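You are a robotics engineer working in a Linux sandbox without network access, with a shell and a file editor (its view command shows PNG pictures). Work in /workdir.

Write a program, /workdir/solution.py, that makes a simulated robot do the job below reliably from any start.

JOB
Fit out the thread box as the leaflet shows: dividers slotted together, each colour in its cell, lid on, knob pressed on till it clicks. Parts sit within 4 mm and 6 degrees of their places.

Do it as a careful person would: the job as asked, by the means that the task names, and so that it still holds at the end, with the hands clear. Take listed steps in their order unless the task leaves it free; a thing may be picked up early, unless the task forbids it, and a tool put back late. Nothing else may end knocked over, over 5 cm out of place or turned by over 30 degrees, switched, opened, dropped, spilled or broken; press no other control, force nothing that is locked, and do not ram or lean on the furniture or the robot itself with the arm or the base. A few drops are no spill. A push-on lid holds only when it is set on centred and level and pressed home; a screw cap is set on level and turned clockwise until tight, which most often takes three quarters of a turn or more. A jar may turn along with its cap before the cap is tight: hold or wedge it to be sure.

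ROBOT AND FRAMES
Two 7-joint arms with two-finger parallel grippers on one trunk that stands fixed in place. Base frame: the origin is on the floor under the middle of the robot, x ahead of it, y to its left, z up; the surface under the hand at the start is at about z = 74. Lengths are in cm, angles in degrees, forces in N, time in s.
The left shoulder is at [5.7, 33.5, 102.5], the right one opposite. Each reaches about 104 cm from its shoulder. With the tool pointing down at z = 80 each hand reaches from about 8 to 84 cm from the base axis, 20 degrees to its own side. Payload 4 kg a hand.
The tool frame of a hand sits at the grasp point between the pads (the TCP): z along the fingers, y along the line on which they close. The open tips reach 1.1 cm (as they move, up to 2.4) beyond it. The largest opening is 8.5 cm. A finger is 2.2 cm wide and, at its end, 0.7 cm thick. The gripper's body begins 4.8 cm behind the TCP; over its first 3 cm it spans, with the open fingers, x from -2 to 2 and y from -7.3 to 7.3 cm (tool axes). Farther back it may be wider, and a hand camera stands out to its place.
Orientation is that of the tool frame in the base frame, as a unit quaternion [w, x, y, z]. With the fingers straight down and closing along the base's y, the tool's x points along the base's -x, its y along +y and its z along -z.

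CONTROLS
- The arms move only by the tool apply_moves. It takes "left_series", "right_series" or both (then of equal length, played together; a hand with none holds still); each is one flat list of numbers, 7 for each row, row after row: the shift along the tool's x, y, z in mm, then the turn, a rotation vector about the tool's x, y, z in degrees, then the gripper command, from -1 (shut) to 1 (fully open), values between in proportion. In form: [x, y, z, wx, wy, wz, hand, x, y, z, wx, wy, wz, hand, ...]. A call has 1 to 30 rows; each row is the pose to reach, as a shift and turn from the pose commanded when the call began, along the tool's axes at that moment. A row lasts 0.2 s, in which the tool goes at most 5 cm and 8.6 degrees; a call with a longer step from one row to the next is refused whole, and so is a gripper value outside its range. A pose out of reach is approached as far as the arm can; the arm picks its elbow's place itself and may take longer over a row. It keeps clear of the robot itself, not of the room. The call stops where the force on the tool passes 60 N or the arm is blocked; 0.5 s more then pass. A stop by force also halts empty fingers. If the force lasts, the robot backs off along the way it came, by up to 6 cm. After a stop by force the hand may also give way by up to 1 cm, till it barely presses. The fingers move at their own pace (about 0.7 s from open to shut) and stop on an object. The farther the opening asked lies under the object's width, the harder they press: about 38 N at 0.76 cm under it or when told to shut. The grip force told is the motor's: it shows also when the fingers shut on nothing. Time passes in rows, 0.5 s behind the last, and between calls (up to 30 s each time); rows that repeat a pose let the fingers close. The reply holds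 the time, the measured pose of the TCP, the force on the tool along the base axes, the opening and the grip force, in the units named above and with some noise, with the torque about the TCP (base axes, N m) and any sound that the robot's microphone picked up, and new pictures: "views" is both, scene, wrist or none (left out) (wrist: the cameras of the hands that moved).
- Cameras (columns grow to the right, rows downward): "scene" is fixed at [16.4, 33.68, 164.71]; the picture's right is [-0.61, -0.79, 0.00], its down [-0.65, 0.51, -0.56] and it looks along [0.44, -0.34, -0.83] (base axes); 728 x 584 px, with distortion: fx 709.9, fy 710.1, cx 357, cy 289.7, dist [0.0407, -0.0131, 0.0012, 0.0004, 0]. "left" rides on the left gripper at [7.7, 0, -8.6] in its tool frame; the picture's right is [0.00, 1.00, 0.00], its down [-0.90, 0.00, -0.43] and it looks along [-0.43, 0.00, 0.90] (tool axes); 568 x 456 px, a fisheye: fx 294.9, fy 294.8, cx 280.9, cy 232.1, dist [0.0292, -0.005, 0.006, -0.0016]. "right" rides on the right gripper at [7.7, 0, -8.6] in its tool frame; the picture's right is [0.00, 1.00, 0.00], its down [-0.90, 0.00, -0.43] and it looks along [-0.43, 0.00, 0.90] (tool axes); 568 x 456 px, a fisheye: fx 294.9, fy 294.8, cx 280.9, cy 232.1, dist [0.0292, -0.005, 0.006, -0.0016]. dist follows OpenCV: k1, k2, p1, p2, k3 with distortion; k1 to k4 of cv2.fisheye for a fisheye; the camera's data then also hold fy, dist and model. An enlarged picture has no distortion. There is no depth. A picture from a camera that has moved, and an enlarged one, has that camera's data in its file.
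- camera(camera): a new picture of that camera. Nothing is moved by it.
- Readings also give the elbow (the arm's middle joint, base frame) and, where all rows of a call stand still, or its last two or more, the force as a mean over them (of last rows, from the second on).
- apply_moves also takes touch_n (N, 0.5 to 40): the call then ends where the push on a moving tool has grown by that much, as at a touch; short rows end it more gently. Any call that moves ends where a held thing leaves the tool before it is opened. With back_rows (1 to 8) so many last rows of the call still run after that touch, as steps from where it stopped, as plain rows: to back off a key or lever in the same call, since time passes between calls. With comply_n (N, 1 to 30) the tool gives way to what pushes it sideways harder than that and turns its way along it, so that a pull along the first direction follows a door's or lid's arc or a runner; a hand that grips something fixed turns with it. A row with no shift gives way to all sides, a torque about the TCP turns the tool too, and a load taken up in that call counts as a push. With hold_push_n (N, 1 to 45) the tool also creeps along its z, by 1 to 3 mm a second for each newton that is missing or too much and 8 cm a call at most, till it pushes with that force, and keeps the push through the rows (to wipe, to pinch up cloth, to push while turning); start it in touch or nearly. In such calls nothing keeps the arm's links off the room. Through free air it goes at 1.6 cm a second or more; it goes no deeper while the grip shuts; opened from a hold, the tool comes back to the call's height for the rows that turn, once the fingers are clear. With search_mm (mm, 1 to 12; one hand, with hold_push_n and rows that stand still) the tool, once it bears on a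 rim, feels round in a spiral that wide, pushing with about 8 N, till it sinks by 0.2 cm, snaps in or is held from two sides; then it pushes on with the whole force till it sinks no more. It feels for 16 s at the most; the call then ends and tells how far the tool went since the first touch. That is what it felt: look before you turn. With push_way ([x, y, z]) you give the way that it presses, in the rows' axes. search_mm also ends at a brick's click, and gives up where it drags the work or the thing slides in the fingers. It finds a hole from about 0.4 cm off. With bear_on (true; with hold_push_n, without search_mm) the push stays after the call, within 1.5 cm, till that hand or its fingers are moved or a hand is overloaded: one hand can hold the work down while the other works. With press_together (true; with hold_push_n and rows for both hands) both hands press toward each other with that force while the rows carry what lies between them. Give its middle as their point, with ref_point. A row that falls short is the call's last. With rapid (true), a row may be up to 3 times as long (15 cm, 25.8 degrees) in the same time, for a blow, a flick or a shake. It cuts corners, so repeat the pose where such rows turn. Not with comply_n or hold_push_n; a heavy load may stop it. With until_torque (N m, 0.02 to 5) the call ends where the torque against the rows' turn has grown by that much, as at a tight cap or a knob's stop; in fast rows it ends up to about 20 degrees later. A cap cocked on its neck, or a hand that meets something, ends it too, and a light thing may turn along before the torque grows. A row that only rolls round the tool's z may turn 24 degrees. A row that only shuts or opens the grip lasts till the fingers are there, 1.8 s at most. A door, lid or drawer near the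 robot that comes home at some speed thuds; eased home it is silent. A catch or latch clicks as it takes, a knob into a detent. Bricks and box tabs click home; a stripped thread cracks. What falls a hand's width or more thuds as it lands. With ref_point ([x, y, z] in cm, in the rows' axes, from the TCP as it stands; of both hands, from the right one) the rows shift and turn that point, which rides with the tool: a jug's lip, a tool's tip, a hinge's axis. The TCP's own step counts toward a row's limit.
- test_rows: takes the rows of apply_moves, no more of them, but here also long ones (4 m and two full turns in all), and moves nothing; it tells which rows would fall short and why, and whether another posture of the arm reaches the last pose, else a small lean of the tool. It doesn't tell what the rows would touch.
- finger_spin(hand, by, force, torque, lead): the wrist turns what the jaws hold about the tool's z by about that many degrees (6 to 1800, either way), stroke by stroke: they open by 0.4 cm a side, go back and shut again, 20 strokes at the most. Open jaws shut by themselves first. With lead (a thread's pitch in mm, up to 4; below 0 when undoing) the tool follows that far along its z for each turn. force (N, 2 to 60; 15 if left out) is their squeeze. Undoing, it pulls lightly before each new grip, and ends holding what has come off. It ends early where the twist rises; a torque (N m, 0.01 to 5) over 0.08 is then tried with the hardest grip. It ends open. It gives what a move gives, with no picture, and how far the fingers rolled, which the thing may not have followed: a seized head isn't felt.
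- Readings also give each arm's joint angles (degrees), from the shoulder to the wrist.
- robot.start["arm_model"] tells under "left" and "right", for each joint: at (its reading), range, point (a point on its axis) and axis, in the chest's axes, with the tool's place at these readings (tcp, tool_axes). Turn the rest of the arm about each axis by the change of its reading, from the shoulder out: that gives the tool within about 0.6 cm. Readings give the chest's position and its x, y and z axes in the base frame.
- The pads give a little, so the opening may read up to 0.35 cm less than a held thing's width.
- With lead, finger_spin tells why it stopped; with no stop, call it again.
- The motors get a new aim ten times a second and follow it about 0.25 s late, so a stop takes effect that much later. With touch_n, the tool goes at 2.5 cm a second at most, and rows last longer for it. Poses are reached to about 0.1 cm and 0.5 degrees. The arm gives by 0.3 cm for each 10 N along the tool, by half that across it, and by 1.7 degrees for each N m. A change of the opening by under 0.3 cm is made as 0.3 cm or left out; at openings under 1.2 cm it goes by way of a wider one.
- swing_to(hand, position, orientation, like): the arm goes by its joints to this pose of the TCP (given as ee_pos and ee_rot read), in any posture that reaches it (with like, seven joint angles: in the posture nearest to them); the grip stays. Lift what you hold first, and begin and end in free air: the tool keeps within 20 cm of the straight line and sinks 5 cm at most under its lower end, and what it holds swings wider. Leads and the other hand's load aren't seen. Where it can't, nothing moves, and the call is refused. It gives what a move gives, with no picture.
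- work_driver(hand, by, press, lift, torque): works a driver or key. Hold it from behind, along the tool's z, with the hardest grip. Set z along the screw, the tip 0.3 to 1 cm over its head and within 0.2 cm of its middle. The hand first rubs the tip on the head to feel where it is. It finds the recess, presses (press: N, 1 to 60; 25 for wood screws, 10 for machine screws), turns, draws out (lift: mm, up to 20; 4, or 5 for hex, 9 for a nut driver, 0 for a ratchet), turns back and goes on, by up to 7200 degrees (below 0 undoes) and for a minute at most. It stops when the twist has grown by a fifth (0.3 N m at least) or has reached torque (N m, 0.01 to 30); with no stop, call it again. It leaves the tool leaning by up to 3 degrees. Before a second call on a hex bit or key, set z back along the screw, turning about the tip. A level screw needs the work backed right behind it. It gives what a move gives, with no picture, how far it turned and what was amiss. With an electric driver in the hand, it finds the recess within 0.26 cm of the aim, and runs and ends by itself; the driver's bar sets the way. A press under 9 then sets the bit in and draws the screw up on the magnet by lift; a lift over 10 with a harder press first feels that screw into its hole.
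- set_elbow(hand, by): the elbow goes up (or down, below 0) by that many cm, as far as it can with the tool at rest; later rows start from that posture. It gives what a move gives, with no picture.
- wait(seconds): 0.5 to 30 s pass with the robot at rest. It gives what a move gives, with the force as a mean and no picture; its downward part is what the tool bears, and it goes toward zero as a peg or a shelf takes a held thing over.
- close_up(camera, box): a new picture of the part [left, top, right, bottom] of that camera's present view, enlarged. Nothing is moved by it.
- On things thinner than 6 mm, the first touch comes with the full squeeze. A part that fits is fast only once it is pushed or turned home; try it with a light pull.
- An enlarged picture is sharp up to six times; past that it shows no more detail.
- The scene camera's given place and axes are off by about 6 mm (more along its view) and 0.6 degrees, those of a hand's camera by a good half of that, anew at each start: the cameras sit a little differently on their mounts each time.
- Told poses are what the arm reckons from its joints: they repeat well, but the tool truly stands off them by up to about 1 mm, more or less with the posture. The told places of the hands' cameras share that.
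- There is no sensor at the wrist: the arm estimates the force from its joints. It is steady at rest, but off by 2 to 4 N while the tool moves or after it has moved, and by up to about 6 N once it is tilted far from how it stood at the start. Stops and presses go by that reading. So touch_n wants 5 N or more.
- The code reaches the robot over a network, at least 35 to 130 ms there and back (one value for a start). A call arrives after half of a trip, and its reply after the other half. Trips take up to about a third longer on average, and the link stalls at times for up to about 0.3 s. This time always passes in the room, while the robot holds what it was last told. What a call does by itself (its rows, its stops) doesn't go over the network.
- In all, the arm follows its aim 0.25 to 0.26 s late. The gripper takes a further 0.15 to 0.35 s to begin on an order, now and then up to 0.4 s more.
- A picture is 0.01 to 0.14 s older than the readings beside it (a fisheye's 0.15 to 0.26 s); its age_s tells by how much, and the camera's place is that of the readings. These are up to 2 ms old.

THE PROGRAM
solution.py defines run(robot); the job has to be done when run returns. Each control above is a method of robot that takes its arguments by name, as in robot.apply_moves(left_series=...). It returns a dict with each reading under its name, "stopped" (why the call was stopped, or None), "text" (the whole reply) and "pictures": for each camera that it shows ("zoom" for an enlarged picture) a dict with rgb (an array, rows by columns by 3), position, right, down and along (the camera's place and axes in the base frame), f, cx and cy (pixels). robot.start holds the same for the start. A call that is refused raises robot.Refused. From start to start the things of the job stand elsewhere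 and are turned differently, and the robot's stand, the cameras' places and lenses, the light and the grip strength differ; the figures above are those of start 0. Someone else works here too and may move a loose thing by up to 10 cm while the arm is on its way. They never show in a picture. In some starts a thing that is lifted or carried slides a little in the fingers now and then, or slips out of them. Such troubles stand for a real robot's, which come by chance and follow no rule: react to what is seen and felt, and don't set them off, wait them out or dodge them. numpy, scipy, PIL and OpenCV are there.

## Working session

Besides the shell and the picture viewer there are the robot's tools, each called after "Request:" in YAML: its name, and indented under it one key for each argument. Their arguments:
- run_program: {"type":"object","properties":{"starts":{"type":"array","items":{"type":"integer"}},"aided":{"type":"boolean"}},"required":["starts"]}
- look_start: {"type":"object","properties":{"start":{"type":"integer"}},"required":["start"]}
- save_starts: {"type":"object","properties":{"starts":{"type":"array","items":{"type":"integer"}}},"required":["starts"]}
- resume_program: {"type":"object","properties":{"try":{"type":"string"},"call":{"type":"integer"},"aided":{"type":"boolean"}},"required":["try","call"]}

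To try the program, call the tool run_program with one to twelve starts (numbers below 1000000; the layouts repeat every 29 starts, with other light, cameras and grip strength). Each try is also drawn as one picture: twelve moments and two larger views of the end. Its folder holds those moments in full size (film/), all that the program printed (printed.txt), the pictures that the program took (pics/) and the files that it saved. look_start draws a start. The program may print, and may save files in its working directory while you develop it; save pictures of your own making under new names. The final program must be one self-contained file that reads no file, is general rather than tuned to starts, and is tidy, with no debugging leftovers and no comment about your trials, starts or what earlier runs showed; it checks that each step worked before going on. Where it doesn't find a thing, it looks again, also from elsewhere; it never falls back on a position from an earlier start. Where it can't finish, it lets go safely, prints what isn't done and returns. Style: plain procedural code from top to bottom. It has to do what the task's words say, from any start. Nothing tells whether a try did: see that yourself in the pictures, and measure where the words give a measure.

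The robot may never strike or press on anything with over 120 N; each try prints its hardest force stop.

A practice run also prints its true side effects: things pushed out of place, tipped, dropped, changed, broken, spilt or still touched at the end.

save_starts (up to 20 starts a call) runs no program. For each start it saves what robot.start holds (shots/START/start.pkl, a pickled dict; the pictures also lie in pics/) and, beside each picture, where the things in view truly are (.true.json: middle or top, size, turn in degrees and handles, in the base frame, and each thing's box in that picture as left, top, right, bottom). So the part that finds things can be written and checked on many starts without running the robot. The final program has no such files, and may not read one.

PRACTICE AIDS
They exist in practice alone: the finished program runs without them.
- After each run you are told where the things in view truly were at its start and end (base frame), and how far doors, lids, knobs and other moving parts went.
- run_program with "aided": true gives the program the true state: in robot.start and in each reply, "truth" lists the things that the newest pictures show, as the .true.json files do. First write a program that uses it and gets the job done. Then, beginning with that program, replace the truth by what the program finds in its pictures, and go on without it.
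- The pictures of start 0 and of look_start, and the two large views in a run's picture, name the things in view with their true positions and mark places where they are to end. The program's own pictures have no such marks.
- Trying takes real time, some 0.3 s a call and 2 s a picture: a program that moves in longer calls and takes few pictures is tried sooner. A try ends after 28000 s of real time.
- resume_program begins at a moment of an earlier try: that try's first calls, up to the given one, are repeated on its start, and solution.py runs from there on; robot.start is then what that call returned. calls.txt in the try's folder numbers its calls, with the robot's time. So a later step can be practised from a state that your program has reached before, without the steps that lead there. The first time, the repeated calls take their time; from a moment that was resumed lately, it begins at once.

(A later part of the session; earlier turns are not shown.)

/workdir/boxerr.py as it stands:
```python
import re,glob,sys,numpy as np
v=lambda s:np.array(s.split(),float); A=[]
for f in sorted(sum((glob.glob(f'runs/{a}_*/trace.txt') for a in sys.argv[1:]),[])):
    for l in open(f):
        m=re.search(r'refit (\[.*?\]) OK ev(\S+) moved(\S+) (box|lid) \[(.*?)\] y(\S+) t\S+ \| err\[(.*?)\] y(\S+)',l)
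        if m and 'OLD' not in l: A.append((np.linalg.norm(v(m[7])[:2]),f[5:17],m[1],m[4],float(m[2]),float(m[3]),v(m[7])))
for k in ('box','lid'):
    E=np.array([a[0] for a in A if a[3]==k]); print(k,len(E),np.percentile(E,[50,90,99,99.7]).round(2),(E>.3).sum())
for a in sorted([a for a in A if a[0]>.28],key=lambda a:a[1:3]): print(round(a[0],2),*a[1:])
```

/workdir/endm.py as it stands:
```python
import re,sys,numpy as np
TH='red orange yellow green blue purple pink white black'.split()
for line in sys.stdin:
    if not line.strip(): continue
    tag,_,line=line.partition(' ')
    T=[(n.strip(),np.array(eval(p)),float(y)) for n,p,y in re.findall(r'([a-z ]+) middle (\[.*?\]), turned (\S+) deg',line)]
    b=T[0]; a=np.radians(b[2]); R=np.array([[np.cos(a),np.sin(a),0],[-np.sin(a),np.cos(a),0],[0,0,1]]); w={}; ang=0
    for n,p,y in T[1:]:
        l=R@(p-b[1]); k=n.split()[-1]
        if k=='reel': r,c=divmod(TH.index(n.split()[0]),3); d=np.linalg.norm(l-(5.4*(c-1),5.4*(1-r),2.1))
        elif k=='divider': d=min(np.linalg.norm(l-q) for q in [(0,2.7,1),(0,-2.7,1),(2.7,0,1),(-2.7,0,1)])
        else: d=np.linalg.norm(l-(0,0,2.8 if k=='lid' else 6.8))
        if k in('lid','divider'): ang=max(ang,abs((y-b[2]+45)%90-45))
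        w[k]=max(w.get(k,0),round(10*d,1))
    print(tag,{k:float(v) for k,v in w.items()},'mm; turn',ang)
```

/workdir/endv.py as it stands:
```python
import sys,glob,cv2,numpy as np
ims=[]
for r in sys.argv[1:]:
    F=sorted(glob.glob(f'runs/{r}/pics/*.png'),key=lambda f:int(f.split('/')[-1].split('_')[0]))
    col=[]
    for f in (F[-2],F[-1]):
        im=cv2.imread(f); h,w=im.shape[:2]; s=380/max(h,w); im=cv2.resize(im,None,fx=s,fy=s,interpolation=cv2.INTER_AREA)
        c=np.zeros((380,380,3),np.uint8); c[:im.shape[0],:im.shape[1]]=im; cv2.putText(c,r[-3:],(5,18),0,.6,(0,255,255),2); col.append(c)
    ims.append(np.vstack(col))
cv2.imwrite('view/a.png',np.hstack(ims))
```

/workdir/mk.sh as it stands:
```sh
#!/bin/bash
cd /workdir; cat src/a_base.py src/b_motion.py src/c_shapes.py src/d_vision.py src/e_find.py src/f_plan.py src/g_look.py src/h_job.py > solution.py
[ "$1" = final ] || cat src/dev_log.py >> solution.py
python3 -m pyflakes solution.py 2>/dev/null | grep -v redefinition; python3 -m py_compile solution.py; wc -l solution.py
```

Request:
run_program:
  starts: [579,553,416,432,351,350]
  aided: true

```text
start 579: the program ran to its end; ended at 315 s after 140 calls; force stops 0; side effects: none; picture: runs/053_start579/film.png
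truly, at the start (base frame, cm): thread box middle [70.0, -5.7, 76.8], turned -89.0 degrees; slotted divider middle [69.9, 28.2, 76.4], turned -90.0 degrees; slotted divider middle [73.7, 28.2, 76.4], turned -90.0 degrees; slotted divider middle [77.5, 28.2, 76.4], turned -90.0 degrees; slotted divider middle [81.3, 28.2, 76.4], turned -90.0 degrees; red reel middle [56.5, 17.7, 77.5], turned 162.0 degrees; orange reel middle [63.3, 38.2, 77.5], turned -90.0 degrees; yellow reel middle [55.8, 38.2, 77.5], turned -90.0 degrees; green reel middle [55.6, -28.3, 77.5], turned -91.0 degrees; blue reel middle [62.5, 19.3, 77.5], turned -132.0 degrees; purple reel middle [60.2, -20.2, 77.5], turned -136.0 degrees; pink reel middle [58.1, 8.5, 76.9], turned -26.0 degrees; white reel middle [64.9, 27.3, 77.5], turned 144.0 degrees; black reel middle [58.7, 32.6, 77.5], turned 50.0 degrees; window lid middle [74.2, -40.9, 78.2], turned -146.0 degrees; lid knob middle [58.7, -39.5, 75.7], turned 124.0 degrees
truly, at the end (base frame, cm): thread box middle [69.5, -5.0, 76.8], turned -89.0 degrees; slotted divider middle [72.2, -5.1, 77.8], turned -90.0 degrees; slotted divider middle [66.8, -5.1, 77.8], turned -90.0 degrees; slotted divider middle [69.4, -7.7, 77.8], turned 0.0 degrees; slotted divider middle [69.5, -2.4, 77.8], turned 0.0 degrees; red reel middle [56.5, 17.7, 77.5], turned 162.0 degrees; orange reel middle [63.3, 38.2, 77.5], turned -90.0 degrees; yellow reel middle [55.8, 38.2, 77.5], turned -90.0 degrees; green reel middle [55.6, -28.3, 77.5], turned -91.0 degrees; blue reel middle [62.5, 19.3, 77.5], turned -132.0 degrees; purple reel middle [60.2, -20.2, 77.5], turned -136.0 degrees; pink reel middle [58.1, 8.5, 76.9], turned -26.0 degrees; white reel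 middle [64.9, 27.3, 77.5], turned 144.0 degrees; black reel middle [58.7, 32.6, 77.5], turned 50.0 degrees; window lid middle [74.2, -40.9, 78.2], turned -146.0 degrees; lid knob middle [58.7, -39.5, 75.7], turned 124.0 degrees
The thread box is fitted out.

start 553: the program ran to its end; ended at 291 s after 138 calls; force stops 0; side effects: none; picture: runs/053_start553/film.png
truly, at the start (base frame, cm): thread box middle [72.1, 5.7, 76.8], turned -94.0 degrees; slotted divider middle [74.9, 33.2, 76.4], turned -90.0 degrees; slotted divider middle [78.7, 33.2, 76.4], turned -90.0 degrees; slotted divider middle [82.5, 33.2, 76.4], turned -90.0 degrees; slotted divider middle [86.3, 33.2, 76.4], turned -90.0 degrees; red reel middle [60.7, 34.4, 77.5], turned -134.0 degrees; orange reel middle [68.3, 43.2, 77.5], turned -90.0 degrees; yellow reel middle [58.8, 41.9, 77.5], turned -155.0 degrees; green reel middle [64.5, -14.3, 77.5], turned -114.0 degrees; blue reel middle [63.5, 22.9, 77.5], turned 135.0 degrees; purple reel middle [59.0, -42.2, 75.7], turned 175.0 degrees; pink reel middle [68.3, 29.9, 77.5], turned -90.0 degrees; white reel middle [52.3, 26.6, 75.7], turned 96.0 degrees; black reel middle [68.3, 36.6, 77.5], turned -90.0 degrees; window lid middle [75.0, -32.5, 78.2], turned 81.0 degrees; lid knob middle [59.3, -13.7, 75.7], turned -27.0 degrees
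truly, at the end (base frame, cm): thread box middle [71.3, 6.1, 76.8], turned -95.0 degrees; slotted divider middle [74.0, 5.7, 77.8], turned -95.0 degrees; slotted divider middle [68.6, 6.2, 77.8], turned -95.0 degrees; slotted divider middle [71.1, 3.3, 77.8], turned -4.0 degrees; slotted divider middle [71.5, 8.6, 77.8], turned -5.0 degrees; red reel middle [60.6, 34.5, 77.5], turned -135.0 degrees; orange reel middle [68.2, 43.3, 77.5], turned -90.0 degrees; yellow reel middle [58.7, 42.0, 77.5], turned -155.0 degrees; green reel middle [64.5, -14.3, 77.5], turned -114.0 degrees; blue reel middle [63.4, 23.0, 77.5], turned 135.0 degrees; purple reel middle [59.0, -42.2, 75.7], turned 175.0 degrees; pink reel middle [68.2, 29.9, 77.5], turned -90.0 degrees; white reel middle [52.3, 26.6, 75.7], turned 96.0 degrees; black reel middle [68.2, 36.6, 77.5], turned -90.0 degrees; window lid middle [75.0, -32.5, 78.2], turned 81.0 degrees; lid knob middle [59.3, -13.7, 75.7], turned -27.0 degrees
The thread box is fitted out.

start 416: the program ran to its end; ended at 298 s after 137 calls; force stops 0; side effects: none; picture: runs/053_start416/film.png
truly, at the start (base frame, cm): thread box middle [66.2, 3.7, 76.8], turned -169.0 degrees; slotted divider middle [64.9, 33.2, 76.4], turned -90.0 degrees; slotted divider middle [68.7, 33.2, 76.4], turned -90.0 degrees; slotted divider middle [72.5, 33.2, 76.4], turned -90.0 degrees; slotted divider middle [76.3, 33.2, 76.4], turned -90.0 degrees; red reel middle [50.8, 42.4, 77.5], turned 0.0 degrees; orange reel middle [48.3, 22.0, 77.5], turned -77.0 degrees; yellow reel middle [59.1, 45.0, 77.5], turned -170.0 degrees; green reel middle [56.2, -16.3, 77.5], turned -139.0 degrees; blue reel middle [55.6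, 19.9, 77.5], turned -162.0 degrees; purple reel middle [41.2, -34.9, 76.9], turned 157.0 degrees; pink reel middle [59.3, 27.3, 77.5], turned 148.0 degrees; white reel middle [51.9, 33.9, 77.5], turned -22.0 degrees; black reel middle [58.3, 36.5, 77.5], turned -90.0 degrees; window lid middle [72.8, -28.3, 78.2], turned -178.0 degrees; lid knob middle [50.2, -24.0, 75.7], turned 151.0 degrees
truly, at the end (base frame, cm): thread box middle [65.4, 4.1, 76.8], turned -169.0 degrees; slotted divider middle [65.9, 1.4, 77.8], turned -169.0 degrees; slotted divider middle [65.0, 6.7, 77.8], turned -169.0 degrees; slotted divider middle [62.8, 3.6, 77.8], turned -80.0 degrees; slotted divider middle [68.1, 4.5, 77.8], turned -80.0 degrees; red reel middle [50.9, 42.4, 77.5], turned 0.0 degrees; orange reel middle [48.4, 22.0, 77.5], turned -77.0 degrees; yellow reel middle [59.2, 45.0, 77.5], turned -170.0 degrees; green reel middle [56.2, -16.3, 77.5], turned -139.0 degrees; blue reel middle [55.7, 19.9, 77.5], turned -162.0 degrees; purple reel middle [41.2, -34.9, 76.9], turned 157.0 degrees; pink reel middle [59.4, 27.3, 77.5], turned 148.0 degrees; white reel middle [52.0, 33.9, 77.5], turned -22.0 degrees; black reel middle [58.4, 36.5, 77.5], turned -90.0 degrees; window lid middle [72.8, -28.3, 78.2], turned -178.0 degrees; lid knob middle [50.2, -24.0, 75.7], turned 151.0 degrees
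The thread box is fitted out.

start 432: the program ran to its end; ended at 301 s after 140 calls; force stops 0; side effects: none; picture: runs/053_start432/film.png
truly, at the start (base frame, cm): thread box middle [63.7, 4.9, 76.8], turned -1.0 degrees; slotted divider middle [64.9, 33.2, 76.4], turned -90.0 degrees; slotted divider middle [68.7, 33.2, 76.4], turned -90.0 degrees; slotted divider middle [72.5, 33.2, 76.4], turned -90.0 degrees; slotted divider middle [76.3, 33.2, 76.4], turned -90.0 degrees; red reel middle [43.3, 32.7, 75.7], turned 89.0 degrees; orange reel middle [58.3, 43.2, 77.5], turned -90.0 degrees; yellow reel middle [49.6, 38.7, 77.5], turned -6.0 degrees; green reel middle [49.8, -15.3, 77.5], turned 165.0 degrees; blue reel middle [58.3, 23.2, 77.5], turned -90.0 degrees; purple reel middle [50.8, -35.0, 77.5], turned 16.0 degrees; pink reel middle [56.4, 30.3, 77.5], turned -23.0 degrees; white reel middle [48.0, 25.8, 77.5], turned 89.0 degrees; black reel middle [58.3, 36.5, 77.5], turned -90.0 degrees; window lid middle [71.6, -30.5, 78.2], turned 102.0 degrees; lid knob middle [55.4, -26.0, 75.7], turned -133.0 degrees
truly, at the end (base frame, cm): 
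The thread box is fitted out.

start 351: the program ran to its end; ended at 512 s after 210 calls; force stops 0; side effects: none; picture: runs/053_start351/film.png
truly, at the start (base frame, cm): thread box middle [70.9, 9.5, 76.8], turned 169.0 degrees; slotted divider middle [74.9, 38.2, 76.4], turned -90.0 degrees; slotted divider middle [78.7, 38.2, 76.4], turned -90.0 degrees; slotted divider middle [82.5, 38.2, 76.4], turned -90.0 degrees; slotted divider middle [86.3, 38.2, 76.4], turned -90.0 degrees; red reel middle [60.8, 41.5, 77.5], turned -90.0 degrees; orange reel middle [66.5, 49.0, 77.5], turned 35.0 degrees; yellow reel middle [59.2, 50.1, 77.5], turned -117.0 degrees; green reel middle [59.5, -34.1, 76.9], turned -112.0 degrees; blue reel middle [68.2, 26.0, 77.5], turned -52.0 degrees; purple reel middle [48.8, -30.1, 75.7], turned -88.0 degrees; pink reel middle [69.9, 38.5, 77.5], turned 171.0 degrees; white reel middle [62.1, 34.5, 77.5], turned -74.0 degrees; black reel middle [61.9, 25.9, 77.5], turned 84.0 degrees; window lid middle [74.5, -27.0, 78.2], turned -96.0 degrees; lid knob middle [60.5, -23.8, 75.7], turned 26.0 degrees
truly, at the end (base frame, cm): thread box middle [70.3, 9.5, 76.8], turned 171.0 degrees; slotted divider middle [69.8, 6.9, 77.8], turned -10.0 degrees; slotted divider middle [70.7, 12.2, 77.8], turned -10.0 degrees; slotted divider middle [67.7, 10.0, 77.8], turned -100.0 degrees; slotted divider middle [72.9, 9.1, 77.8], turned 80.0 degrees; red reel middle [60.8, 41.5, 77.5], turned -90.0 degrees; orange reel middle [66.5, 49.0, 77.5], turned 35.0 degrees; yellow reel middle [59.2, 50.1, 77.5], turned -117.0 degrees; green reel middle [59.5, -34.1, 76.9], turned -112.0 degrees; blue reel middle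 [68.2, 26.0, 77.5], turned -52.0 degrees; purple reel middle [48.8, -30.1, 75.7], turned -88.0 degrees; pink reel middle [69.9, 38.5, 77.5], turned 171.0 degrees; white reel middle [69.7, 30.5, 77.5], turned -63.0 degrees; black reel middle [61.9, 25.9, 77.5], turned 83.0 degrees; window lid middle [74.5, -27.0, 78.2], turned -96.0 degrees; lid knob middle [60.5, -23.8, 75.7], turned 26.0 degrees
Setback: the first upper divider slipped out of the fingers.
The thread box is fitted out.

start 350: the program ran to its end; ended at 604 s after 248 calls; force stops 0; side effects: none; picture: runs/053_start350/film.png
truly, at the start (base frame, cm): thread box middle [72.1, 5.7, 76.8], turned -94.0 degrees; slotted divider middle [74.9, 33.2, 76.4], turned -90.0 degrees; slotted divider middle [78.7, 33.2, 76.4], turned -90.0 degrees; slotted divider middle [82.5, 33.2, 76.4], turned -90.0 degrees; slotted divider middle [86.3, 33.2, 76.4], turned -90.0 degrees; red reel middle [60.7, 34.4, 77.5], turned -134.0 degrees; orange reel middle [68.3, 43.2, 77.5], turned -90.0 degrees; yellow reel middle [58.8, 41.9, 77.5], turned -155.0 degrees; green reel middle [64.5, -14.3, 77.5], turned -114.0 degrees; blue reel middle [63.5, 22.9, 77.5], turned 135.0 degrees; purple reel middle [58.9, -42.2, 75.7], turned 175.0 degrees; pink reel middle [68.3, 29.9, 77.5], turned -90.0 degrees; white reel middle [52.3, 26.6, 75.7], turned 96.0 degrees; black reel middle [68.3, 36.5, 77.5], turned -90.0 degrees; window lid middle [75.0, -32.5, 78.2], turned 81.0 degrees; lid knob middle [59.3, -13.7, 75.7], turned -27.0 degrees
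truly, at the end (base frame, cm): thread box middle [71.3, 6.2, 76.8], turned -95.0 degrees; slotted divider middle [74.1, 5.9, 77.8], turned -95.0 degrees; slotted divider middle [68.7, 6.4, 77.8], turned -95.0 degrees; slotted divider middle [71.1, 3.5, 77.8], turned -4.0 degrees; slotted divider middle [71.6, 8.9, 77.8], turned -5.0 degrees; red reel middle [60.5, 34.4, 77.5], turned -135.0 degrees; orange reel middle [68.2, 43.2, 77.5], turned -90.0 degrees; yellow reel middle [58.7, 42.0, 77.5], turned -155.0 degrees; green reel middle [64.5, -14.3, 77.5], turned -114.0 degrees; blue reel middle [63.3, 22.9, 77.5], turned 135.0 degrees; purple reel middle [58.9, -42.2, 75.7], turned 175.0 degrees; pink reel middle [61.1, 28.7, 77.5], turned -90.0 degrees; white reel middle [52.3, 26.6, 75.7], turned 96.0 degrees; black reel middle [68.1, 36.5, 77.5], turned -90.0 degrees; window lid middle [75.0, -32.5, 78.2], turned 81.0 degrees; lid knob middle [59.3, -13.7, 75.7], turned -27.0 degrees
Setback: the second upper divider slipped out of the fingers.
The thread box is fitted out.
```

```bash
cd /workdir && cp final_v3.py solution.py; for r in 053; do echo "$r: $(grep -h "confirm True True.*divider.*err" runs/${r}_*/trace.txt | grep -v OLD | sed 's/.* t//' | awk '{t=$1>90?180-$1:$1; c[t]++} END{for(k=0;k<30;k++) if(c[k]) printf "%d°:%d ",k,c[k]}')"; done; grep -h "confirm" runs/053_*/trace.txt | awk '{print $2,$3,$4}' | sort | uniq -c | sort -k4 | head -30;  grep -h "PLAN\|SETBACK" runs/053_start35[01]/trace.txt | cut -c1-150; python3 boxerr.py 053 2>&1 | head -1
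```

```text
053: 0°:22 
      1 True True ev0.24
      1 True True ev0.26
      2 True True ev0.28
      2 True True ev0.29
      4 True True ev0.30
      2 True True ev0.31
      1 True True ev0.32
      2 True True ev0.34
      2 True True ev0.35
      3 True True ev0.36
      1 True True ev0.37
      1 True True ev0.40
      1 True True ev0.41
      1 True True ev0.42
PLAN first lower divider left cost 6.3 final True from first lower divider [75.07 33.2  76.4 ] y89.9 t0.0 | err[ 0.17 -0.   -0.  ] y-90.0 t0
PLAN second lower divider left cost 1.6 final True from second lower divider [78.87 33.21 76.4 ] y90.0 t0.0 | err[0.07 0.01 0.  ] y-90.0 t0
PLAN first upper divider left cost 3.3 final True from first upper divider [82.69 33.22 76.41] y-90.0 t180.0 | err[0.19 0.02 0.01] y-90.0 t180
PLAN second upper divider left cost 6.9 final True from second upper divider [86.48 33.22 76.41] y-90.0 t180.0
SETBACK the second upper divider slipped out of the fingers
PLAN second upper divider left cost 4.7 final False from second upper divider [79.27 22.53 75.35] y122.3 t85.4
PLAN second upper divider right cost 1.2 final True from second upper divider [48.09  2.09 75.8 ] y149.7 t180.0
PLAN first lower divider left cost 3.6 final True from first lower divider [75.08 38.19 76.4 ] y90.0 t0.0 | err[ 0.18 -0.01  0.  ] y-90.0 t0
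PLAN second lower divider left cost 1.7 final True from second lower divider [78.85 38.18 76.41] y90.0 t0.0 | err[ 0.15 -0.02  0.01] y-90.0 t0
PLAN first upper divider left cost 2.5 final True from first upper divider [82.67 38.19 76.41] y-89.9 t180.0 | err[ 0.17 -0.01  0.01] y-90.0 t180
SETBACK the first upper divider slipped out of the fingers
PLAN first upper divider left cost 1.8 final True from first upper divider [82.75 38.12 76.54] y-90.4 t176.7 | err[0.15 0.02 0.14] y-90.0 t180
PLAN second upper divider left cost 6.1 final True from second upper divider [86.58 38.18 76.4 ] y-90.2 t180.0 | err[ 0.18 -0.02 -0.  ] y-90.0 t180
box 45 [0.08 0.16 0.2  0.21] 0
```

```bash
cd /workdir && echo "dict()" > inject.txt && ./mk.sh final && awk 'length>130' solution.py | wc -l && cp solution.py final_v4.py && rm -rf src_v13 && cp -r src src_v13 && diff final_v3.py final_v4.py; grep -n "open(\|pickle\|truth\|inject" solution.py
```

```text
1876 solution.py
0
1737,1739c1737
<         if short < 0.15:
<             return
<         if short > 1:      # held up, and pressing on would not help
---
>         if not 0.15 < short < 1:      # seated, or held up where pressing on would not help
1741c1739,1742
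<     raise Setback(f"the {name} does not go right down")
---
>     move(hand, shifted(tool(hand), 1.4 * Z), step=1)
>     set_opening(hand, 1.5)      # once they are off the card, as the shut tips may have nipped its edge
>     if short > 0.15:
>         raise Setback(f"the {name} does not go right down")
```

Request:
run_program:
  starts: [611,612,618,620,621,624,625,626,627,630,633,637]

```text
start 611: the program ran to its end; ended at 1082 s after 499 calls; force stops 0; side effects: none; picture: runs/054_start611/film.png
truly, at the start (base frame, cm): thread box middle [72.1, 5.7, 76.8], turned -94.0 degrees; slotted divider middle [74.9, 33.2, 76.4], turned -90.0 degrees; slotted divider middle [78.7, 33.2, 76.4], turned -90.0 degrees; slotted divider middle [82.5, 33.2, 76.4], turned -90.0 degrees; slotted divider middle [86.3, 33.2, 76.4], turned -90.0 degrees; red reel middle [60.7, 34.4, 77.5], turned -134.0 degrees; orange reel middle [68.3, 43.2, 77.5], turned -90.0 degrees; yellow reel middle [58.8, 41.9, 77.5], turned -155.0 degrees; green reel middle [64.5, -14.3, 77.5], turned -114.0 degrees; blue reel middle [63.5, 22.9, 77.5], turned 135.0 degrees; purple reel middle [58.9, -42.2, 75.7], turned 175.0 degrees; pink reel middle [68.3, 29.9, 77.5], turned -90.0 degrees; white reel middle [52.3, 26.6, 75.7], turned 96.0 degrees; black reel middle [68.3, 36.5, 77.5], turned -90.0 degrees; window lid middle [75.0, -32.5, 78.2], turned 81.0 degrees; lid knob middle [59.3, -13.7, 75.7], turned -27.0 degrees
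truly, at the end (base frame, cm): thread box middle [71.5, 6.4, 76.8], turned -95.0 degrees; slotted divider middle [74.1, 6.1, 77.8], turned -95.0 degrees; slotted divider middle [68.8, 6.6, 77.8], turned -95.0 degrees; slotted divider middle [71.2, 3.7, 77.8], turned -5.0 degrees; slotted divider middle [71.7, 9.0, 77.8], turned -5.0 degrees; red reel middle [77.3, 11.3, 78.9], turned -139.0 degrees; orange reel middle [77.0, 6.0, 78.9], turned -80.0 degrees; yellow reel middle [76.4, 0.5, 78.9], turned -160.0 degrees; green reel middle [71.9, 11.8, 78.9], turned -133.0 degrees; blue reel middle [71.3, 6.4, 78.9], turned 131.0 degrees; purple reel middle [71.0, 1.1, 78.9], turned 86.0 degrees; pink reel middle [66.5, 12.2, 78.9], turned -79.0 degrees; white reel middle [66.1, 6.8, 78.9], turned 76.0 degrees; black reel middle [65.6, 1.4, 78.9], turned -95.0 degrees; window lid middle [71.5, 6.4, 79.6], turned 85.0 degrees; lid knob middle [71.5, 6.4, 83.6], turned -48.0 degrees
Setback: the purple slipped out of the fingers.
The thread box is fitted out.

start 612: the program ran to its end; ended at 1061 s after 485 calls; force stops 0; side effects: none; picture: runs/054_start612/film.png
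truly, at the start (base frame, cm): thread box middle [70.9, 9.5, 76.8], turned 169.0 degrees; slotted divider middle [74.9, 38.2, 76.4], turned -90.0 degrees; slotted divider middle [78.7, 38.2, 76.4], turned -90.0 degrees; slotted divider middle [82.5, 38.2, 76.4], turned -90.0 degrees; slotted divider middle [86.3, 38.2, 76.4], turned -90.0 degrees; red reel middle [60.8, 41.6, 77.5], turned -90.0 degrees; orange reel middle [66.5, 49.0, 77.5], turned 35.0 degrees; yellow reel middle [59.2, 50.1, 77.5], turned -117.0 degrees; green reel middle [59.5, -34.1, 76.9], turned -112.0 degrees; blue reel middle [68.2, 26.0, 77.5], turned -52.0 degrees; purple reel middle [48.8, -30.1, 75.7], turned -88.0 degrees; pink reel middle [69.9, 38.5, 77.5], turned 171.0 degrees; white reel middle [62.1, 34.5, 77.5], turned -74.0 degrees; black reel middle [61.9, 25.9, 77.5], turned 84.0 degrees; window lid middle [74.5, -26.9, 78.2], turned -96.0 degrees; lid knob middle [60.5, -23.8, 75.7], turned 26.0 degrees
truly, at the end (base frame, cm): thread box middle [70.5, 9.8, 76.8], turned 170.0 degrees; slotted divider middle [69.9, 7.1, 77.8], turned -10.0 degrees; slotted divider middle [71.0, 12.4, 77.8], turned -10.0 degrees; slotted divider middle [67.8, 10.2, 77.8], turned -101.0 degrees; slotted divider middle [73.1, 9.3, 77.8], turned 79.0 degrees; red reel middle [74.8, 3.4, 78.9], turned -85.0 degrees; orange reel middle [69.5, 4.4, 78.9], turned 39.0 degrees; yellow reel middle [64.2, 5.5, 78.9], turned -21.0 degrees; green reel middle [75.8, 8.8, 78.9], turned -33.0 degrees; blue reel middle [70.4, 9.7, 78.9], turned -47.0 degrees; purple reel middle [65.1, 10.7, 78.9], turned -148.0 degrees; pink reel middle [76.7, 14.1, 78.9], turned 175.0 degrees; white reel middle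 [71.5, 15.0, 78.9], turned -70.0 degrees; black reel middle [66.2, 16.1, 78.9], turned 88.0 degrees; window lid middle [70.4, 9.8, 79.6], turned -101.0 degrees; lid knob middle [70.4, 9.8, 83.6], turned 15.0 degrees
Setback: the yellow slipped out of the fingers.
The thread box is fitted out.

start 618: the program ran to its end; ended at 858 s after 405 calls; force stops 0; side effects: none; picture: runs/054_start618/film.png
truly, at the start (base frame, cm): thread box middle [66.5, 5.2, 76.8], turned 97.0 degrees; slotted divider middle [64.9, 33.2, 76.4], turned -90.0 degrees; slotted divider middle [68.7, 33.2, 76.4], turned -90.0 degrees; slotted divider middle [72.5, 33.2, 76.4], turned -90.0 degrees; slotted divider middle [76.3, 33.2, 76.4], turned -90.0 degrees; red reel middle [50.0, 39.4, 77.5], turned -87.0 degrees; orange reel middle [57.3, 19.3, 77.5], turned 86.0 degrees; yellow reel middle [55.7, 43.6, 77.5], turned 129.0 degrees; green reel middle [50.2, -16.6, 77.5], turned -38.0 degrees; blue reel middle [49.1, 20.0, 77.5], turned 168.0 degrees; purple reel middle [55.6, -40.5, 75.7], turned 4.0 degrees; pink reel middle [58.3, 29.9, 77.5], turned -90.0 degrees; white reel middle [50.7, 26.7, 77.5], turned 120.0 degrees; black reel middle [58.3, 36.5, 77.5], turned -90.0 degrees; window lid middle [72.4, -29.9, 78.2], turned 74.0 degrees; lid knob middle [54.1, -23.7, 75.7], turned -173.0 degrees
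truly, at the end (base frame, cm): 
The thread box is fitted out.

start 620: the program ran to its end; ended at 773 s after 380 calls; force stops 0; side effects: none; picture: runs/054_start620/film.png
truly, at the start (base frame, cm): thread box middle [65.5, 6.6, 76.8], turned -93.0 degrees; slotted divider middle [69.9, 33.2, 76.4], turned -90.0 degrees; slotted divider middle [73.7, 33.2, 76.4], turned -90.0 degrees; slotted divider middle [77.5, 33.2, 76.4], turned -90.0 degrees; slotted divider middle [81.3, 33.2, 76.4], turned -90.0 degrees; red reel middle [55.8, 36.5, 77.5], turned -90.0 degrees; orange reel middle [63.6, 39.8, 77.5], turned 42.0 degrees; yellow reel middle [55.8, 43.2, 77.5], turned -90.0 degrees; green reel middle [56.3, -34.0, 77.5], turned -76.0 degrees; blue reel middle [64.3, 20.3, 77.5], turned -59.0 degrees; purple reel middle [57.4, -10.5, 77.5], turned 104.0 degrees; pink reel middle [57.1, 29.1, 77.5], turned 28.0 degrees; white reel middle [54.3, 22.8, 77.5], turned -98.0 degrees; black reel middle [64.2, 33.7, 77.5], turned 108.0 degrees; window lid middle [73.3, -25.6, 78.2], turned -96.0 degrees; lid knob middle [54.3, -21.9, 75.7], turned 91.0 degrees
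truly, at the end (base frame, cm): 
The thread box is fitted out.

start 621: the program ran to its end; ended at 774 s after 377 calls; force stops 0; side effects: none; picture: runs/054_start621/film.png
truly, at the start (base frame, cm): thread box middle [64.7, -7.5, 76.8], turned -91.0 degrees; slotted divider middle [69.9, 23.2, 76.4], turned -90.0 degrees; slotted divider middle [73.7, 23.2, 76.4], turned -90.0 degrees; slotted divider middle [77.5, 23.2, 76.4], turned -90.0 degrees; slotted divider middle [81.3, 23.2, 76.4], turned -90.0 degrees; red reel middle [54.4, 27.8, 77.5], turned -8.0 degrees; orange reel middle [63.3, 33.2, 77.5], turned -90.0 degrees; yellow reel middle [55.0, 33.9, 77.5], turned 138.0 degrees; green reel middle [59.7, -34.6, 77.5], turned 175.0 degrees; blue reel middle [64.9, 17.9, 77.5], turned -112.0 degrees; purple reel middle [54.3, -23.7, 77.5], turned 165.0 degrees; pink reel middle [64.2, 6.0, 76.9], turned 20.0 degrees; white reel middle [52.9, 12.3, 77.5], turned 75.0 degrees; black reel middle [55.3, 21.6, 77.5], turned 106.0 degrees; window lid middle [73.1, -34.1, 78.2], turned -90.0 degrees; lid knob middle [49.0, -49.6, 75.1], turned 161.0 degrees
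truly, at the end (base frame, cm): thread box middle [64.1, -7.0, 76.8], turned -91.0 degrees; slotted divider middle [66.8, -7.1, 77.8], turned -91.0 degrees; slotted divider middle [61.4, -6.9, 77.8], turned -91.0 degrees; slotted divider middle [64.1, -9.7, 77.8], turned -1.0 degrees; slotted divider middle [64.1, -4.3, 77.8], turned -2.0 degrees; red reel middle [69.7, -1.6, 78.9], turned -9.0 degrees; orange reel middle [69.4, -7.1, 78.9], turned -91.0 degrees; yellow reel middle [69.3, -12.5, 78.9], turned 137.0 degrees; green reel middle [64.2, -1.5, 78.9], turned 173.0 degrees; blue reel middle [64.0, -6.9, 78.9], turned -113.0 degrees; purple reel middle [63.9, -12.3, 78.9], turned 163.0 degrees; pink reel middle [58.7, -1.4, 78.9], turned 4.0 degrees; white reel middle [58.6, -6.9, 78.9], turned 74.0 degrees; black reel middle [58.5, -12.2, 78.9], turned 118.0 degrees; window lid middle [64.1, -6.8, 79.6], turned -91.0 degrees; lid knob middle [64.1, -6.8, 83.6], turned 161.0 degrees
The thread box is fitted out.

start 624: the program ran to its end; ended at 774 s after 377 calls; force stops 0; side effects: none; picture: runs/054_start624/film.png
truly, at the start (base frame, cm): thread box middle [64.7, -0.2, 76.8], turned -8.0 degrees; slotted divider middle [64.9, 28.2, 76.4], turned -90.0 degrees; slotted divider middle [68.7, 28.2, 76.4], turned -90.0 degrees; slotted divider middle [72.5, 28.2, 76.4], turned -90.0 degrees; slotted divider middle [76.3, 28.2, 76.4], turned -90.0 degrees; red reel middle [47.9, 30.9, 77.5], turned 72.0 degrees; orange reel middle [59.5, 17.4, 77.5], turned 4.0 degrees; yellow reel middle [59.6, 39.6, 77.5], turned -34.0 degrees; green reel middle [50.3, -28.4, 77.5], turned 132.0 degrees; blue reel middle [53.2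, 15.0, 77.5], turned 58.0 degrees; purple reel middle [53.2, -19.8, 77.5], turned 38.0 degrees; pink reel middle [58.3, 24.9, 77.5], turned -90.0 degrees; white reel middle [50.8, 24.9, 77.5], turned -90.0 degrees; black reel middle [58.3, 31.6, 77.5], turned -90.0 degrees; window lid middle [73.7, -33.5, 78.2], turned -76.0 degrees; lid knob middle [49.8, -37.1, 75.7], turned 96.0 degrees
truly, at the end (base frame, cm): thread box middle [64.2, -0.4, 76.8], turned -6.0 degrees; slotted divider middle [64.5, 2.2, 77.8], turned -6.0 degrees; slotted divider middle [63.9, -3.1, 77.8], turned -6.0 degrees; slotted divider middle [66.8, -0.7, 77.8], turned -97.0 degrees; slotted divider middle [61.5, -0.2, 77.8], turned -97.0 degrees; red reel middle [59.4, 5.6, 78.9], turned 66.0 degrees; orange reel middle [64.8, 5.0, 78.9], turned -3.0 degrees; yellow reel middle [70.2, 4.3, 78.9], turned -25.0 degrees; green reel middle [58.8, 0.2, 78.9], turned 125.0 degrees; blue reel middle [64.2, -0.4, 78.9], turned 53.0 degrees; purple reel middle [69.5, -0.9, 78.9], turned 16.0 degrees; pink reel middle [58.2, -5.3, 78.9], turned -96.0 degrees; white reel middle [63.5, -5.8, 78.9], turned -81.0 degrees; black reel middle [69.0, -6.4, 78.9], turned -96.0 degrees; window lid middle [64.3, -0.4, 79.6], turned -96.0 degrees; lid knob middle [64.3, -0.4, 83.6], turned 89.0 degrees
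The thread box is fitted out.

start 625: the program ran to its end; ended at 917 s after 447 calls; force stops 0; side effects: none; picture: runs/054_start625/film.png
truly, at the start (base frame, cm): thread box middle [62.7, 5.1, 76.8], turned -91.0 degrees; slotted divider middle [64.9, 33.2, 76.4], turned -90.0 degrees; slotted divider middle [68.7, 33.2, 76.4], turned -90.0 degrees; slotted divider middle [72.5, 33.2, 76.4], turned -90.0 degrees; slotted divider middle [76.3, 33.2, 76.4], turned -90.0 degrees; red reel middle [51.0, 34.8, 77.5], turned 9.0 degrees; orange reel middle [59.2, 42.8, 77.5], turned 59.0 degrees; yellow reel middle [50.8, 43.2, 77.5], turned -90.0 degrees; green reel middle [51.3, -19.8, 77.5], turned -90.0 degrees; blue reel middle [58.9, 16.7, 77.2], turned 19.0 degrees; purple reel middle [49.9, -31.2, 77.5], turned -169.0 degrees; pink reel middle [58.3, 29.9, 77.5], turned -90.0 degrees; white reel middle [50.5, 22.8, 77.5], turned -79.0 degrees; black reel middle [58.3, 36.6, 77.5], turned -90.0 degrees; window lid middle [65.2, -30.0, 78.2], turned 7.0 degrees; lid knob middle [35.3, -34.8, 75.1], turned -50.0 degrees
truly, at the end (base frame, cm): 
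Setback: the orange is no longer where it was.
The thread box is fitted out.

start 626: the program ran to its end; ended at 885 s after 419 calls; force stops 0; side effects: none; picture: runs/054_start626/film.png
truly, at the start (base frame, cm): thread box middle [68.2, 7.9, 76.8], turned -176.0 degrees; slotted divider middle [73.9, 35.8, 76.4], turned -92.0 degrees; slotted divider middle [77.7, 35.6, 76.4], turned -92.0 degrees; slotted divider middle [81.5, 35.5, 76.4], turned -92.0 degrees; slotted divider middle [85.3, 35.4, 76.4], turned -92.0 degrees; red reel middle [57.0, 39.3, 77.5], turned -57.0 degrees; orange reel middle [67.6, 46.0, 77.5], turned -92.0 degrees; yellow reel middle [61.1, 48.1, 77.5], turned 93.0 degrees; green reel middle [61.4, -25.0, 77.5], turned 173.0 degrees; blue reel middle [64.2, 32.2, 77.5], turned -109.0 degrees; purple reel middle [65.6, -17.9, 77.5], turned -76.0 degrees; pink reel middle [60.7, 25.5, 77.5], turned -74.0 degrees; white reel middle [58.0, 33.1, 77.5], turned -122.0 degrees; black reel middle [67.4, 39.4, 77.5], turned -92.0 degrees; window lid middle [80.9, -23.1, 78.2], turned -16.0 degrees; lid knob middle [55.9, -31.7, 75.1], turned -33.0 degrees
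truly, at the end (base frame, cm): 
Setback: the pink is no longer where it was.
The thread box is fitted out.

start 627: the program ran to its end; ended at 1154 s after 500 calls; force stops 0; side effects: none; picture: runs/054_start627/film.png
truly, at the start (base frame, cm): thread box middle [68.3, 3.2, 76.8], turned -88.0 degrees; slotted divider middle [69.9, 33.2, 76.4], turned -90.0 degrees; slotted divider middle [73.7, 33.2, 76.4], turned -90.0 degrees; slotted divider middle [77.5, 33.2, 76.4], turned -90.0 degrees; slotted divider middle [81.3, 33.2, 76.4], turned -90.0 degrees; red reel middle [54.2, 40.4, 77.5], turned 161.0 degrees; orange reel middle [65.0, 45.0, 77.5], turned -68.0 degrees; yellow reel middle [52.9, 16.8, 76.9], turned -88.0 degrees; green reel middle [55.8, -31.5, 77.5], turned -143.0 degrees; blue reel middle [62.2, 19.9, 77.5], turned -131.0 degrees; purple reel middle [54.5, -19.6, 77.5], turned -45.0 degrees; pink reel middle [65.3, 28.3, 77.5], turned 34.0 degrees; white reel middle [52.8, 28.1, 77.5], turned 151.0 degrees; black reel middle [64.6, 37.6, 77.5], turned -91.0 degrees; window lid middle [69.8, -26.3, 78.2], turned 86.0 degrees; lid knob middle [60.8, -12.0, 75.7], turned 68.0 degrees
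truly, at the end (base frame, cm): 
Setback: the second lower divider slipped out of the fingers.
Setback: the second lower divider slipped out of the fingers.
The thread box is fitted out.

start 630: the program ran to its end; ended at 1323 s after 586 calls; force stops 0; side effects: none; picture: runs/054_start630/film.png
truly, at the start (base frame, cm): thread box middle [66.0, -8.1, 76.8], turned 96.0 degrees; slotted divider middle [74.9, 23.2, 76.4], turned -90.0 degrees; slotted divider middle [78.7, 23.2, 76.4], turned -90.0 degrees; slotted divider middle [82.5, 23.2, 76.4], turned -90.0 degrees; slotted divider middle [86.3, 23.2, 76.4], turned -90.0 degrees; red reel middle [60.8, 26.6, 77.5], turned -90.0 degrees; orange reel middle [52.4, 17.5, 75.7], turned 90.0 degrees; yellow reel middle [60.8, 33.2, 77.5], turned -90.0 degrees; green reel middle [59.2, -47.8, 77.5], turned 163.0 degrees; blue reel middle [67.9, 6.2, 75.7], turned 175.0 degrees; purple reel middle [61.6, -27.0, 77.5], turned 93.0 degrees; pink reel middle [69.3, 19.2, 77.5], turned -75.0 degrees; white reel middle [62.3, 9.9, 77.5], turned -156.0 degrees; black reel middle [68.3, 26.6, 77.5], turned -90.0 degrees; window lid middle [78.2, -43.7, 78.2], turned -43.0 degrees; lid knob middle [60.6, -37.1, 75.7], turned 46.0 degrees
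truly, at the end (base frame, cm): 
Setback: the first lower divider slipped out of the fingers.
Setback: the second upper divider slipped out of the fingers.
The thread box is fitted out.

start 633: the program ran to its end; ended at 890 s after 448 calls; force stops 0; side effects: none; picture: runs/054_start633/film.png
truly, at the start (base frame, cm): thread box middle [63.9, -1.4, 76.8], turned -85.0 degrees; slotted divider middle [64.9, 28.2, 76.4], turned -90.0 degrees; slotted divider middle [68.7, 28.2, 76.4], turned -90.0 degrees; slotted divider middle [72.5, 28.2, 76.4], turned -90.0 degrees; slotted divider middle [76.3, 28.2, 76.4], turned -90.0 degrees; red reel middle [50.8, 31.5, 77.5], turned -90.0 degrees; orange reel middle [52.2, 38.3, 77.5], turned 177.0 degrees; yellow reel middle [42.5, 38.0, 75.7], turned -93.0 degrees; green reel middle [49.5, -31.8, 77.5], turned -48.0 degrees; blue reel middle [47.9, 22.5, 77.5], turned -165.0 degrees; purple reel middle [50.9, -17.6, 77.5], turned 61.0 degrees; pink reel middle [54.3, 23.0, 77.5], turned -139.0 degrees; white reel middle [48.2, 12.5, 76.9], turned -118.0 degrees; black reel middle [58.3, 31.6, 77.5], turned -90.0 degrees; window lid middle [66.4, -35.6, 78.2], turned 89.0 degrees; lid knob middle [47.7, -42.1, 75.7], turned -25.0 degrees
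truly, at the end (base frame, cm): thread box middle [63.6, -0.3, 76.8], turned -85.0 degrees; slotted divider middle [66.3, 0.0, 77.8], turned -85.0 degrees; slotted divider middle [60.9, -0.4, 77.8], turned -85.0 degrees; slotted divider middle [63.9, -2.9, 77.8], turned -175.0 degrees; slotted divider middle [63.3, 2.5, 77.8], turned -175.0 degrees; red reel middle [68.5, 5.6, 78.9], turned -85.0 degrees; orange reel middle [68.9, 0.1, 78.9], turned -177.0 degrees; yellow reel middle [69.5, -5.2, 78.9], turned 155.0 degrees; green reel middle [63.0, 5.2, 78.9], turned -42.0 degrees; blue reel middle [63.6, -0.3, 78.9], turned -174.0 degrees; purple reel middle [64.1, -5.6, 78.9], turned 75.0 degrees; pink reel middle [57.8, 4.7, 78.9], turned -136.0 degrees; white reel middle [58.2, -0.8, 78.9], turned -111.0 degrees; black reel middle [58.8, -6.2, 78.9], turned -85.0 degrees; window lid middle [63.6, -0.1, 79.6], turned 95.0 degrees; lid knob middle [63.6, -0.1, 83.6], turned -22.0 degrees
The thread box is fitted out.

start 637: the program ran to its end; ended at 760 s after 377 calls; force stops 0; side effects: none; picture: runs/054_start637/film.png
truly, at the start (base frame, cm): thread box middle [70.0, -5.7, 76.8], turned -89.0 degrees; slotted divider middle [69.9, 28.2, 76.4], turned -90.0 degrees; slotted divider middle [73.7, 28.2, 76.4], turned -90.0 degrees; slotted divider middle [77.5, 28.2, 76.4], turned -90.0 degrees; slotted divider middle [81.3, 28.2, 76.4], turned -90.0 degrees; red reel middle [56.5, 17.7, 77.5], turned 162.0 degrees; orange reel middle [63.3, 38.2, 77.5], turned -90.0 degrees; yellow reel middle [55.8, 38.2, 77.5], turned -90.0 degrees; green reel middle [55.6, -28.3, 77.5], turned -91.0 degrees; blue reel middle [62.5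, 19.3, 77.5], turned -132.0 degrees; purple reel middle [60.2, -20.2, 77.5], turned -136.0 degrees; pink reel middle [58.1, 8.5, 76.9], turned -26.0 degrees; white reel middle [64.9, 27.3, 77.5], turned 144.0 degrees; black reel middle [58.7, 32.6, 77.5], turned 50.0 degrees; window lid middle [74.1, -40.9, 78.2], turned -146.0 degrees; lid knob middle [58.7, -39.5, 75.7], turned 124.0 degrees
truly, at the end (base frame, cm): thread box middle [69.5, -5.3, 76.8], turned -89.0 degrees; slotted divider middle [72.1, -5.3, 77.8], turned -89.0 degrees; slotted divider middle [66.8, -5.4, 77.8], turned -90.0 degrees; slotted divider middle [69.5, -8.0, 77.8], turned 1.0 degrees; slotted divider middle [69.5, -2.7, 77.8], turned 0.0 degrees; red reel middle [74.9, 0.3, 78.9], turned 148.0 degrees; orange reel middle [74.8, -5.2, 78.9], turned -89.0 degrees; yellow reel middle [75.0, -10.7, 78.9], turned -90.0 degrees; green reel middle [69.4, 0.0, 78.9], turned -91.0 degrees; blue reel middle [69.5, -5.3, 78.9], turned -131.0 degrees; purple reel middle [69.5, -10.7, 78.9], turned -136.0 degrees; pink reel middle [64.1, 0.1, 78.9], turned -26.0 degrees; white reel middle [64.0, -5.5, 78.9], turned 144.0 degrees; black reel middle [64.1, -10.7, 78.9], turned 51.0 degrees; window lid middle [69.6, -5.2, 79.6], turned -179.0 degrees; lid knob middle [69.6, -5.2, 83.6], turned 124.0 degrees
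The thread box is fitted out.
```

```bash
cd /workdir && python3 endm.py <<'EOF'
611 thread box middle [71.5, 6.4, 76.8], turned -95.0 degrees; slotted divider middle [74.1, 6.1, 77.8], turned -95.0 degrees; slotted divider middle [68.8, 6.6, 77.8], turned -95.0 degrees; slotted divider middle [71.2, 3.7, 77.8], turned -5.0 degrees; slotted divider middle [71.7, 9.0, 77.8], turned -5.0 degrees; red reel middle [77.3, 11.3, 78.9], turned -139.0 degrees; orange reel middle [77.0, 6.0, 78.9], turned -80.0 degrees; yellow reel middle [76.4, 0.5, 78.9], turned -160.0 degrees; green reel middle [71.9, 11.8, 78.9], turned -133.0 degrees; blue reel middle [71.3, 6.4, 78.9], turned 131.0 degrees; purple reel middle [71.0, 1.1, 78.9], turned 86.0 degrees; pink reel middle [66.5, 12.2, 78.9], turned -79.0 degrees; white reel middle [66.1, 6.8, 78.9], turned 76.0 degrees; black reel middle [65.6, 1.4, 78.9], turned -95.0 degrees; window lid middle [71.5, 6.4, 79.6], turned 85.0 degrees; lid knob middle [71.5, 6.4, 83.6], turned -48.0 degrees
612 thread box middle [70.5, 9.8, 76.8], turned 170.0 degrees; slotted divider middle [69.9, 7.1, 77.8], turned -10.0 degrees; slotted divider middle [71.0, 12.4, 77.8], turned -10.0 degrees; slotted divider middle [67.8, 10.2, 77.8], turned -101.0 degrees; slotted divider middle [73.1, 9.3, 77.8], turned 79.0 degrees; red reel middle [74.8, 3.4, 78.9], turned -85.0 degrees; orange reel middle [69.5, 4.4, 78.9], turned 39.0 degrees; yellow reel middle [64.2, 5.5, 78.9], turned -21.0 degrees; green reel middle [75.8, 8.8, 78.9], turned -33.0 degrees; blue reel middle [70.4, 9.7, 78.9], turned -47.0 degrees; purple reel middle [65.1, 10.7, 78.9], turned -148.0 degrees; pink reel middle [76.7, 14.1, 78.9], turned 175.0 degrees; white reel middle [71.5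, 15.0, 78.9], turned -70.0 degrees; black reel middle [66.2, 16.1, 78.9], turned 88.0 degrees; window lid middle [70.4, 9.8, 79.6], turned -101.0 degrees; lid knob middle [70.4, 9.8, 83.6], turned 15.0 degrees
621 thread box middle [64.1, -7.0, 76.8], turned -91.0 degrees; slotted divider middle [66.8, -7.1, 77.8], turned -91.0 degrees; slotted divider middle [61.4, -6.9, 77.8], turned -91.0 degrees; slotted divider middle [64.1, -9.7, 77.8], turned -1.0 degrees; slotted divider middle [64.1, -4.3, 77.8], turned -2.0 degrees; red reel middle [69.7, -1.6, 78.9], turned -9.0 degrees; orange reel middle [69.4, -7.1, 78.9], turned -91.0 degrees; yellow reel middle [69.3, -12.5, 78.9], turned 137.0 degrees; green reel middle [64.2, -1.5, 78.9], turned 173.0 degrees; blue reel middle [64.0, -6.9, 78.9], turned -113.0 degrees; purple reel middle [63.9, -12.3, 78.9], turned 163.0 degrees; pink reel middle [58.7, -1.4, 78.9], turned 4.0 degrees; white reel middle [58.6, -6.9, 78.9], turned 74.0 degrees; black reel middle [58.5, -12.2, 78.9], turned 118.0 degrees; window lid middle [64.1, -6.8, 79.6], turned -91.0 degrees; lid knob middle [64.1, -6.8, 83.6], turned 161.0 degrees
624 thread box middle [64.2, -0.4, 76.8], turned -6.0 degrees; slotted divider middle [64.5, 2.2, 77.8], turned -6.0 degrees; slotted divider middle [63.9, -3.1, 77.8], turned -6.0 degrees; slotted divider middle [66.8, -0.7, 77.8], turned -97.0 degrees; slotted divider middle [61.5, -0.2, 77.8], turned -97.0 degrees; red reel middle [59.4, 5.6, 78.9], turned 66.0 degrees; orange reel middle [64.8, 5.0, 78.9], turned -3.0 degrees; yellow reel middle [70.2, 4.3, 78.9], turned -25.0 degrees; green reel middle [58.8, 0.2, 78.9], turned 125.0 degrees; blue reel middle [64.2, -0.4, 78.9], turned 53.0 degrees;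 purple reel middle [69.5, -0.9, 78.9], turned 16.0 degrees; pink reel middle [58.2, -5.3, 78.9], turned -96.0 degrees; white reel middle [63.5, -5.8, 78.9], turned -81.0 degrees; black reel middle [69.0, -6.4, 78.9], turned -96.0 degrees; window lid middle [64.3, -0.4, 79.6], turned -96.0 degrees; lid knob middle [64.3, -0.4, 83.6], turned 89.0 degrees
633 thread box middle [63.6, -0.3, 76.8], turned -85.0 degrees; slotted divider middle [66.3, 0.0, 77.8], turned -85.0 degrees; slotted divider middle [60.9, -0.4, 77.8], turned -85.0 degrees; slotted divider middle [63.9, -2.9, 77.8], turned -175.0 degrees; slotted divider middle [63.3, 2.5, 77.8], turned -175.0 degrees; red reel middle [68.5, 5.6, 78.9], turned -85.0 degrees; orange reel middle [68.9, 0.1, 78.9], turned -177.0 degrees; yellow reel middle [69.5, -5.2, 78.9], turned 155.0 degrees; green reel middle [63.0, 5.2, 78.9], turned -42.0 degrees; blue reel middle [63.6, -0.3, 78.9], turned -174.0 degrees; purple reel middle [64.1, -5.6, 78.9], turned 75.0 degrees; pink reel middle [57.8, 4.7, 78.9], turned -136.0 degrees; white reel middle [58.2, -0.8, 78.9], turned -111.0 degrees; black reel middle [58.8, -6.2, 78.9], turned -85.0 degrees; window lid middle [63.6, -0.1, 79.6], turned 95.0 degrees; lid knob middle [63.6, -0.1, 83.6], turned -22.0 degrees
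637 thread box middle [69.5, -5.3, 76.8], turned -89.0 degrees; slotted divider middle [72.1, -5.3, 77.8], turned -89.0 degrees; slotted divider middle [66.8, -5.4, 77.8], turned -90.0 degrees; slotted divider middle [69.5, -8.0, 77.8], turned 1.0 degrees; slotted divider middle [69.5, -2.7, 77.8], turned 0.0 degrees; red reel middle [74.9, 0.3, 78.9], turned 148.0 degrees; orange reel middle [74.8, -5.2, 78.9], turned -89.0 degrees; yellow reel middle [75.0, -10.7, 78.9], turned -90.0 degrees; green reel middle [69.4, 0.0, 78.9], turned -91.0 degrees; blue reel middle [69.5, -5.3, 78.9], turned -131.0 degrees; purple reel middle [69.5, -10.7, 78.9], turned -136.0 degrees; pink reel middle [64.1, 0.1, 78.9], turned -26.0 degrees; white reel middle [64.0, -5.5, 78.9], turned 144.0 degrees; black reel middle [64.1, -10.7, 78.9], turned 51.0 degrees; window lid middle [69.6, -5.2, 79.6], turned -179.0 degrees; lid knob middle [69.6, -5.2, 83.6], turned 124.0 degrees
EOF
python3 endv.py 054_start618 054_start620 054_start625 054_start626 054_start627 054_start630; cmp solution.py final_v4.py && cmp solution.py runs/054_start637/solution.py && echo same
```

```text
611 {'divider': 1.1, 'reel': 2.0, 'lid': 0.0, 'knob': 0.0} mm; turn 0
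612 {'divider': 1.4, 'reel': 1.7, 'lid': 1.0, 'knob': 1.0} mm; turn 1.0
621 {'divider': 0.5, 'reel': 1.5, 'lid': 2.0, 'knob': 2.0} mm; turn 1.0
624 {'divider': 0.9, 'reel': 1.4, 'lid': 1.0, 'knob': 1.0} mm; turn 1.0
633 {'divider': 1.4, 'reel': 1.8, 'lid': 2.0, 'knob': 2.0} mm; turn 0
637 {'divider': 1.1, 'reel': 1.5, 'lid': 1.4, 'knob': 1.4} mm; turn 1.0
same
```

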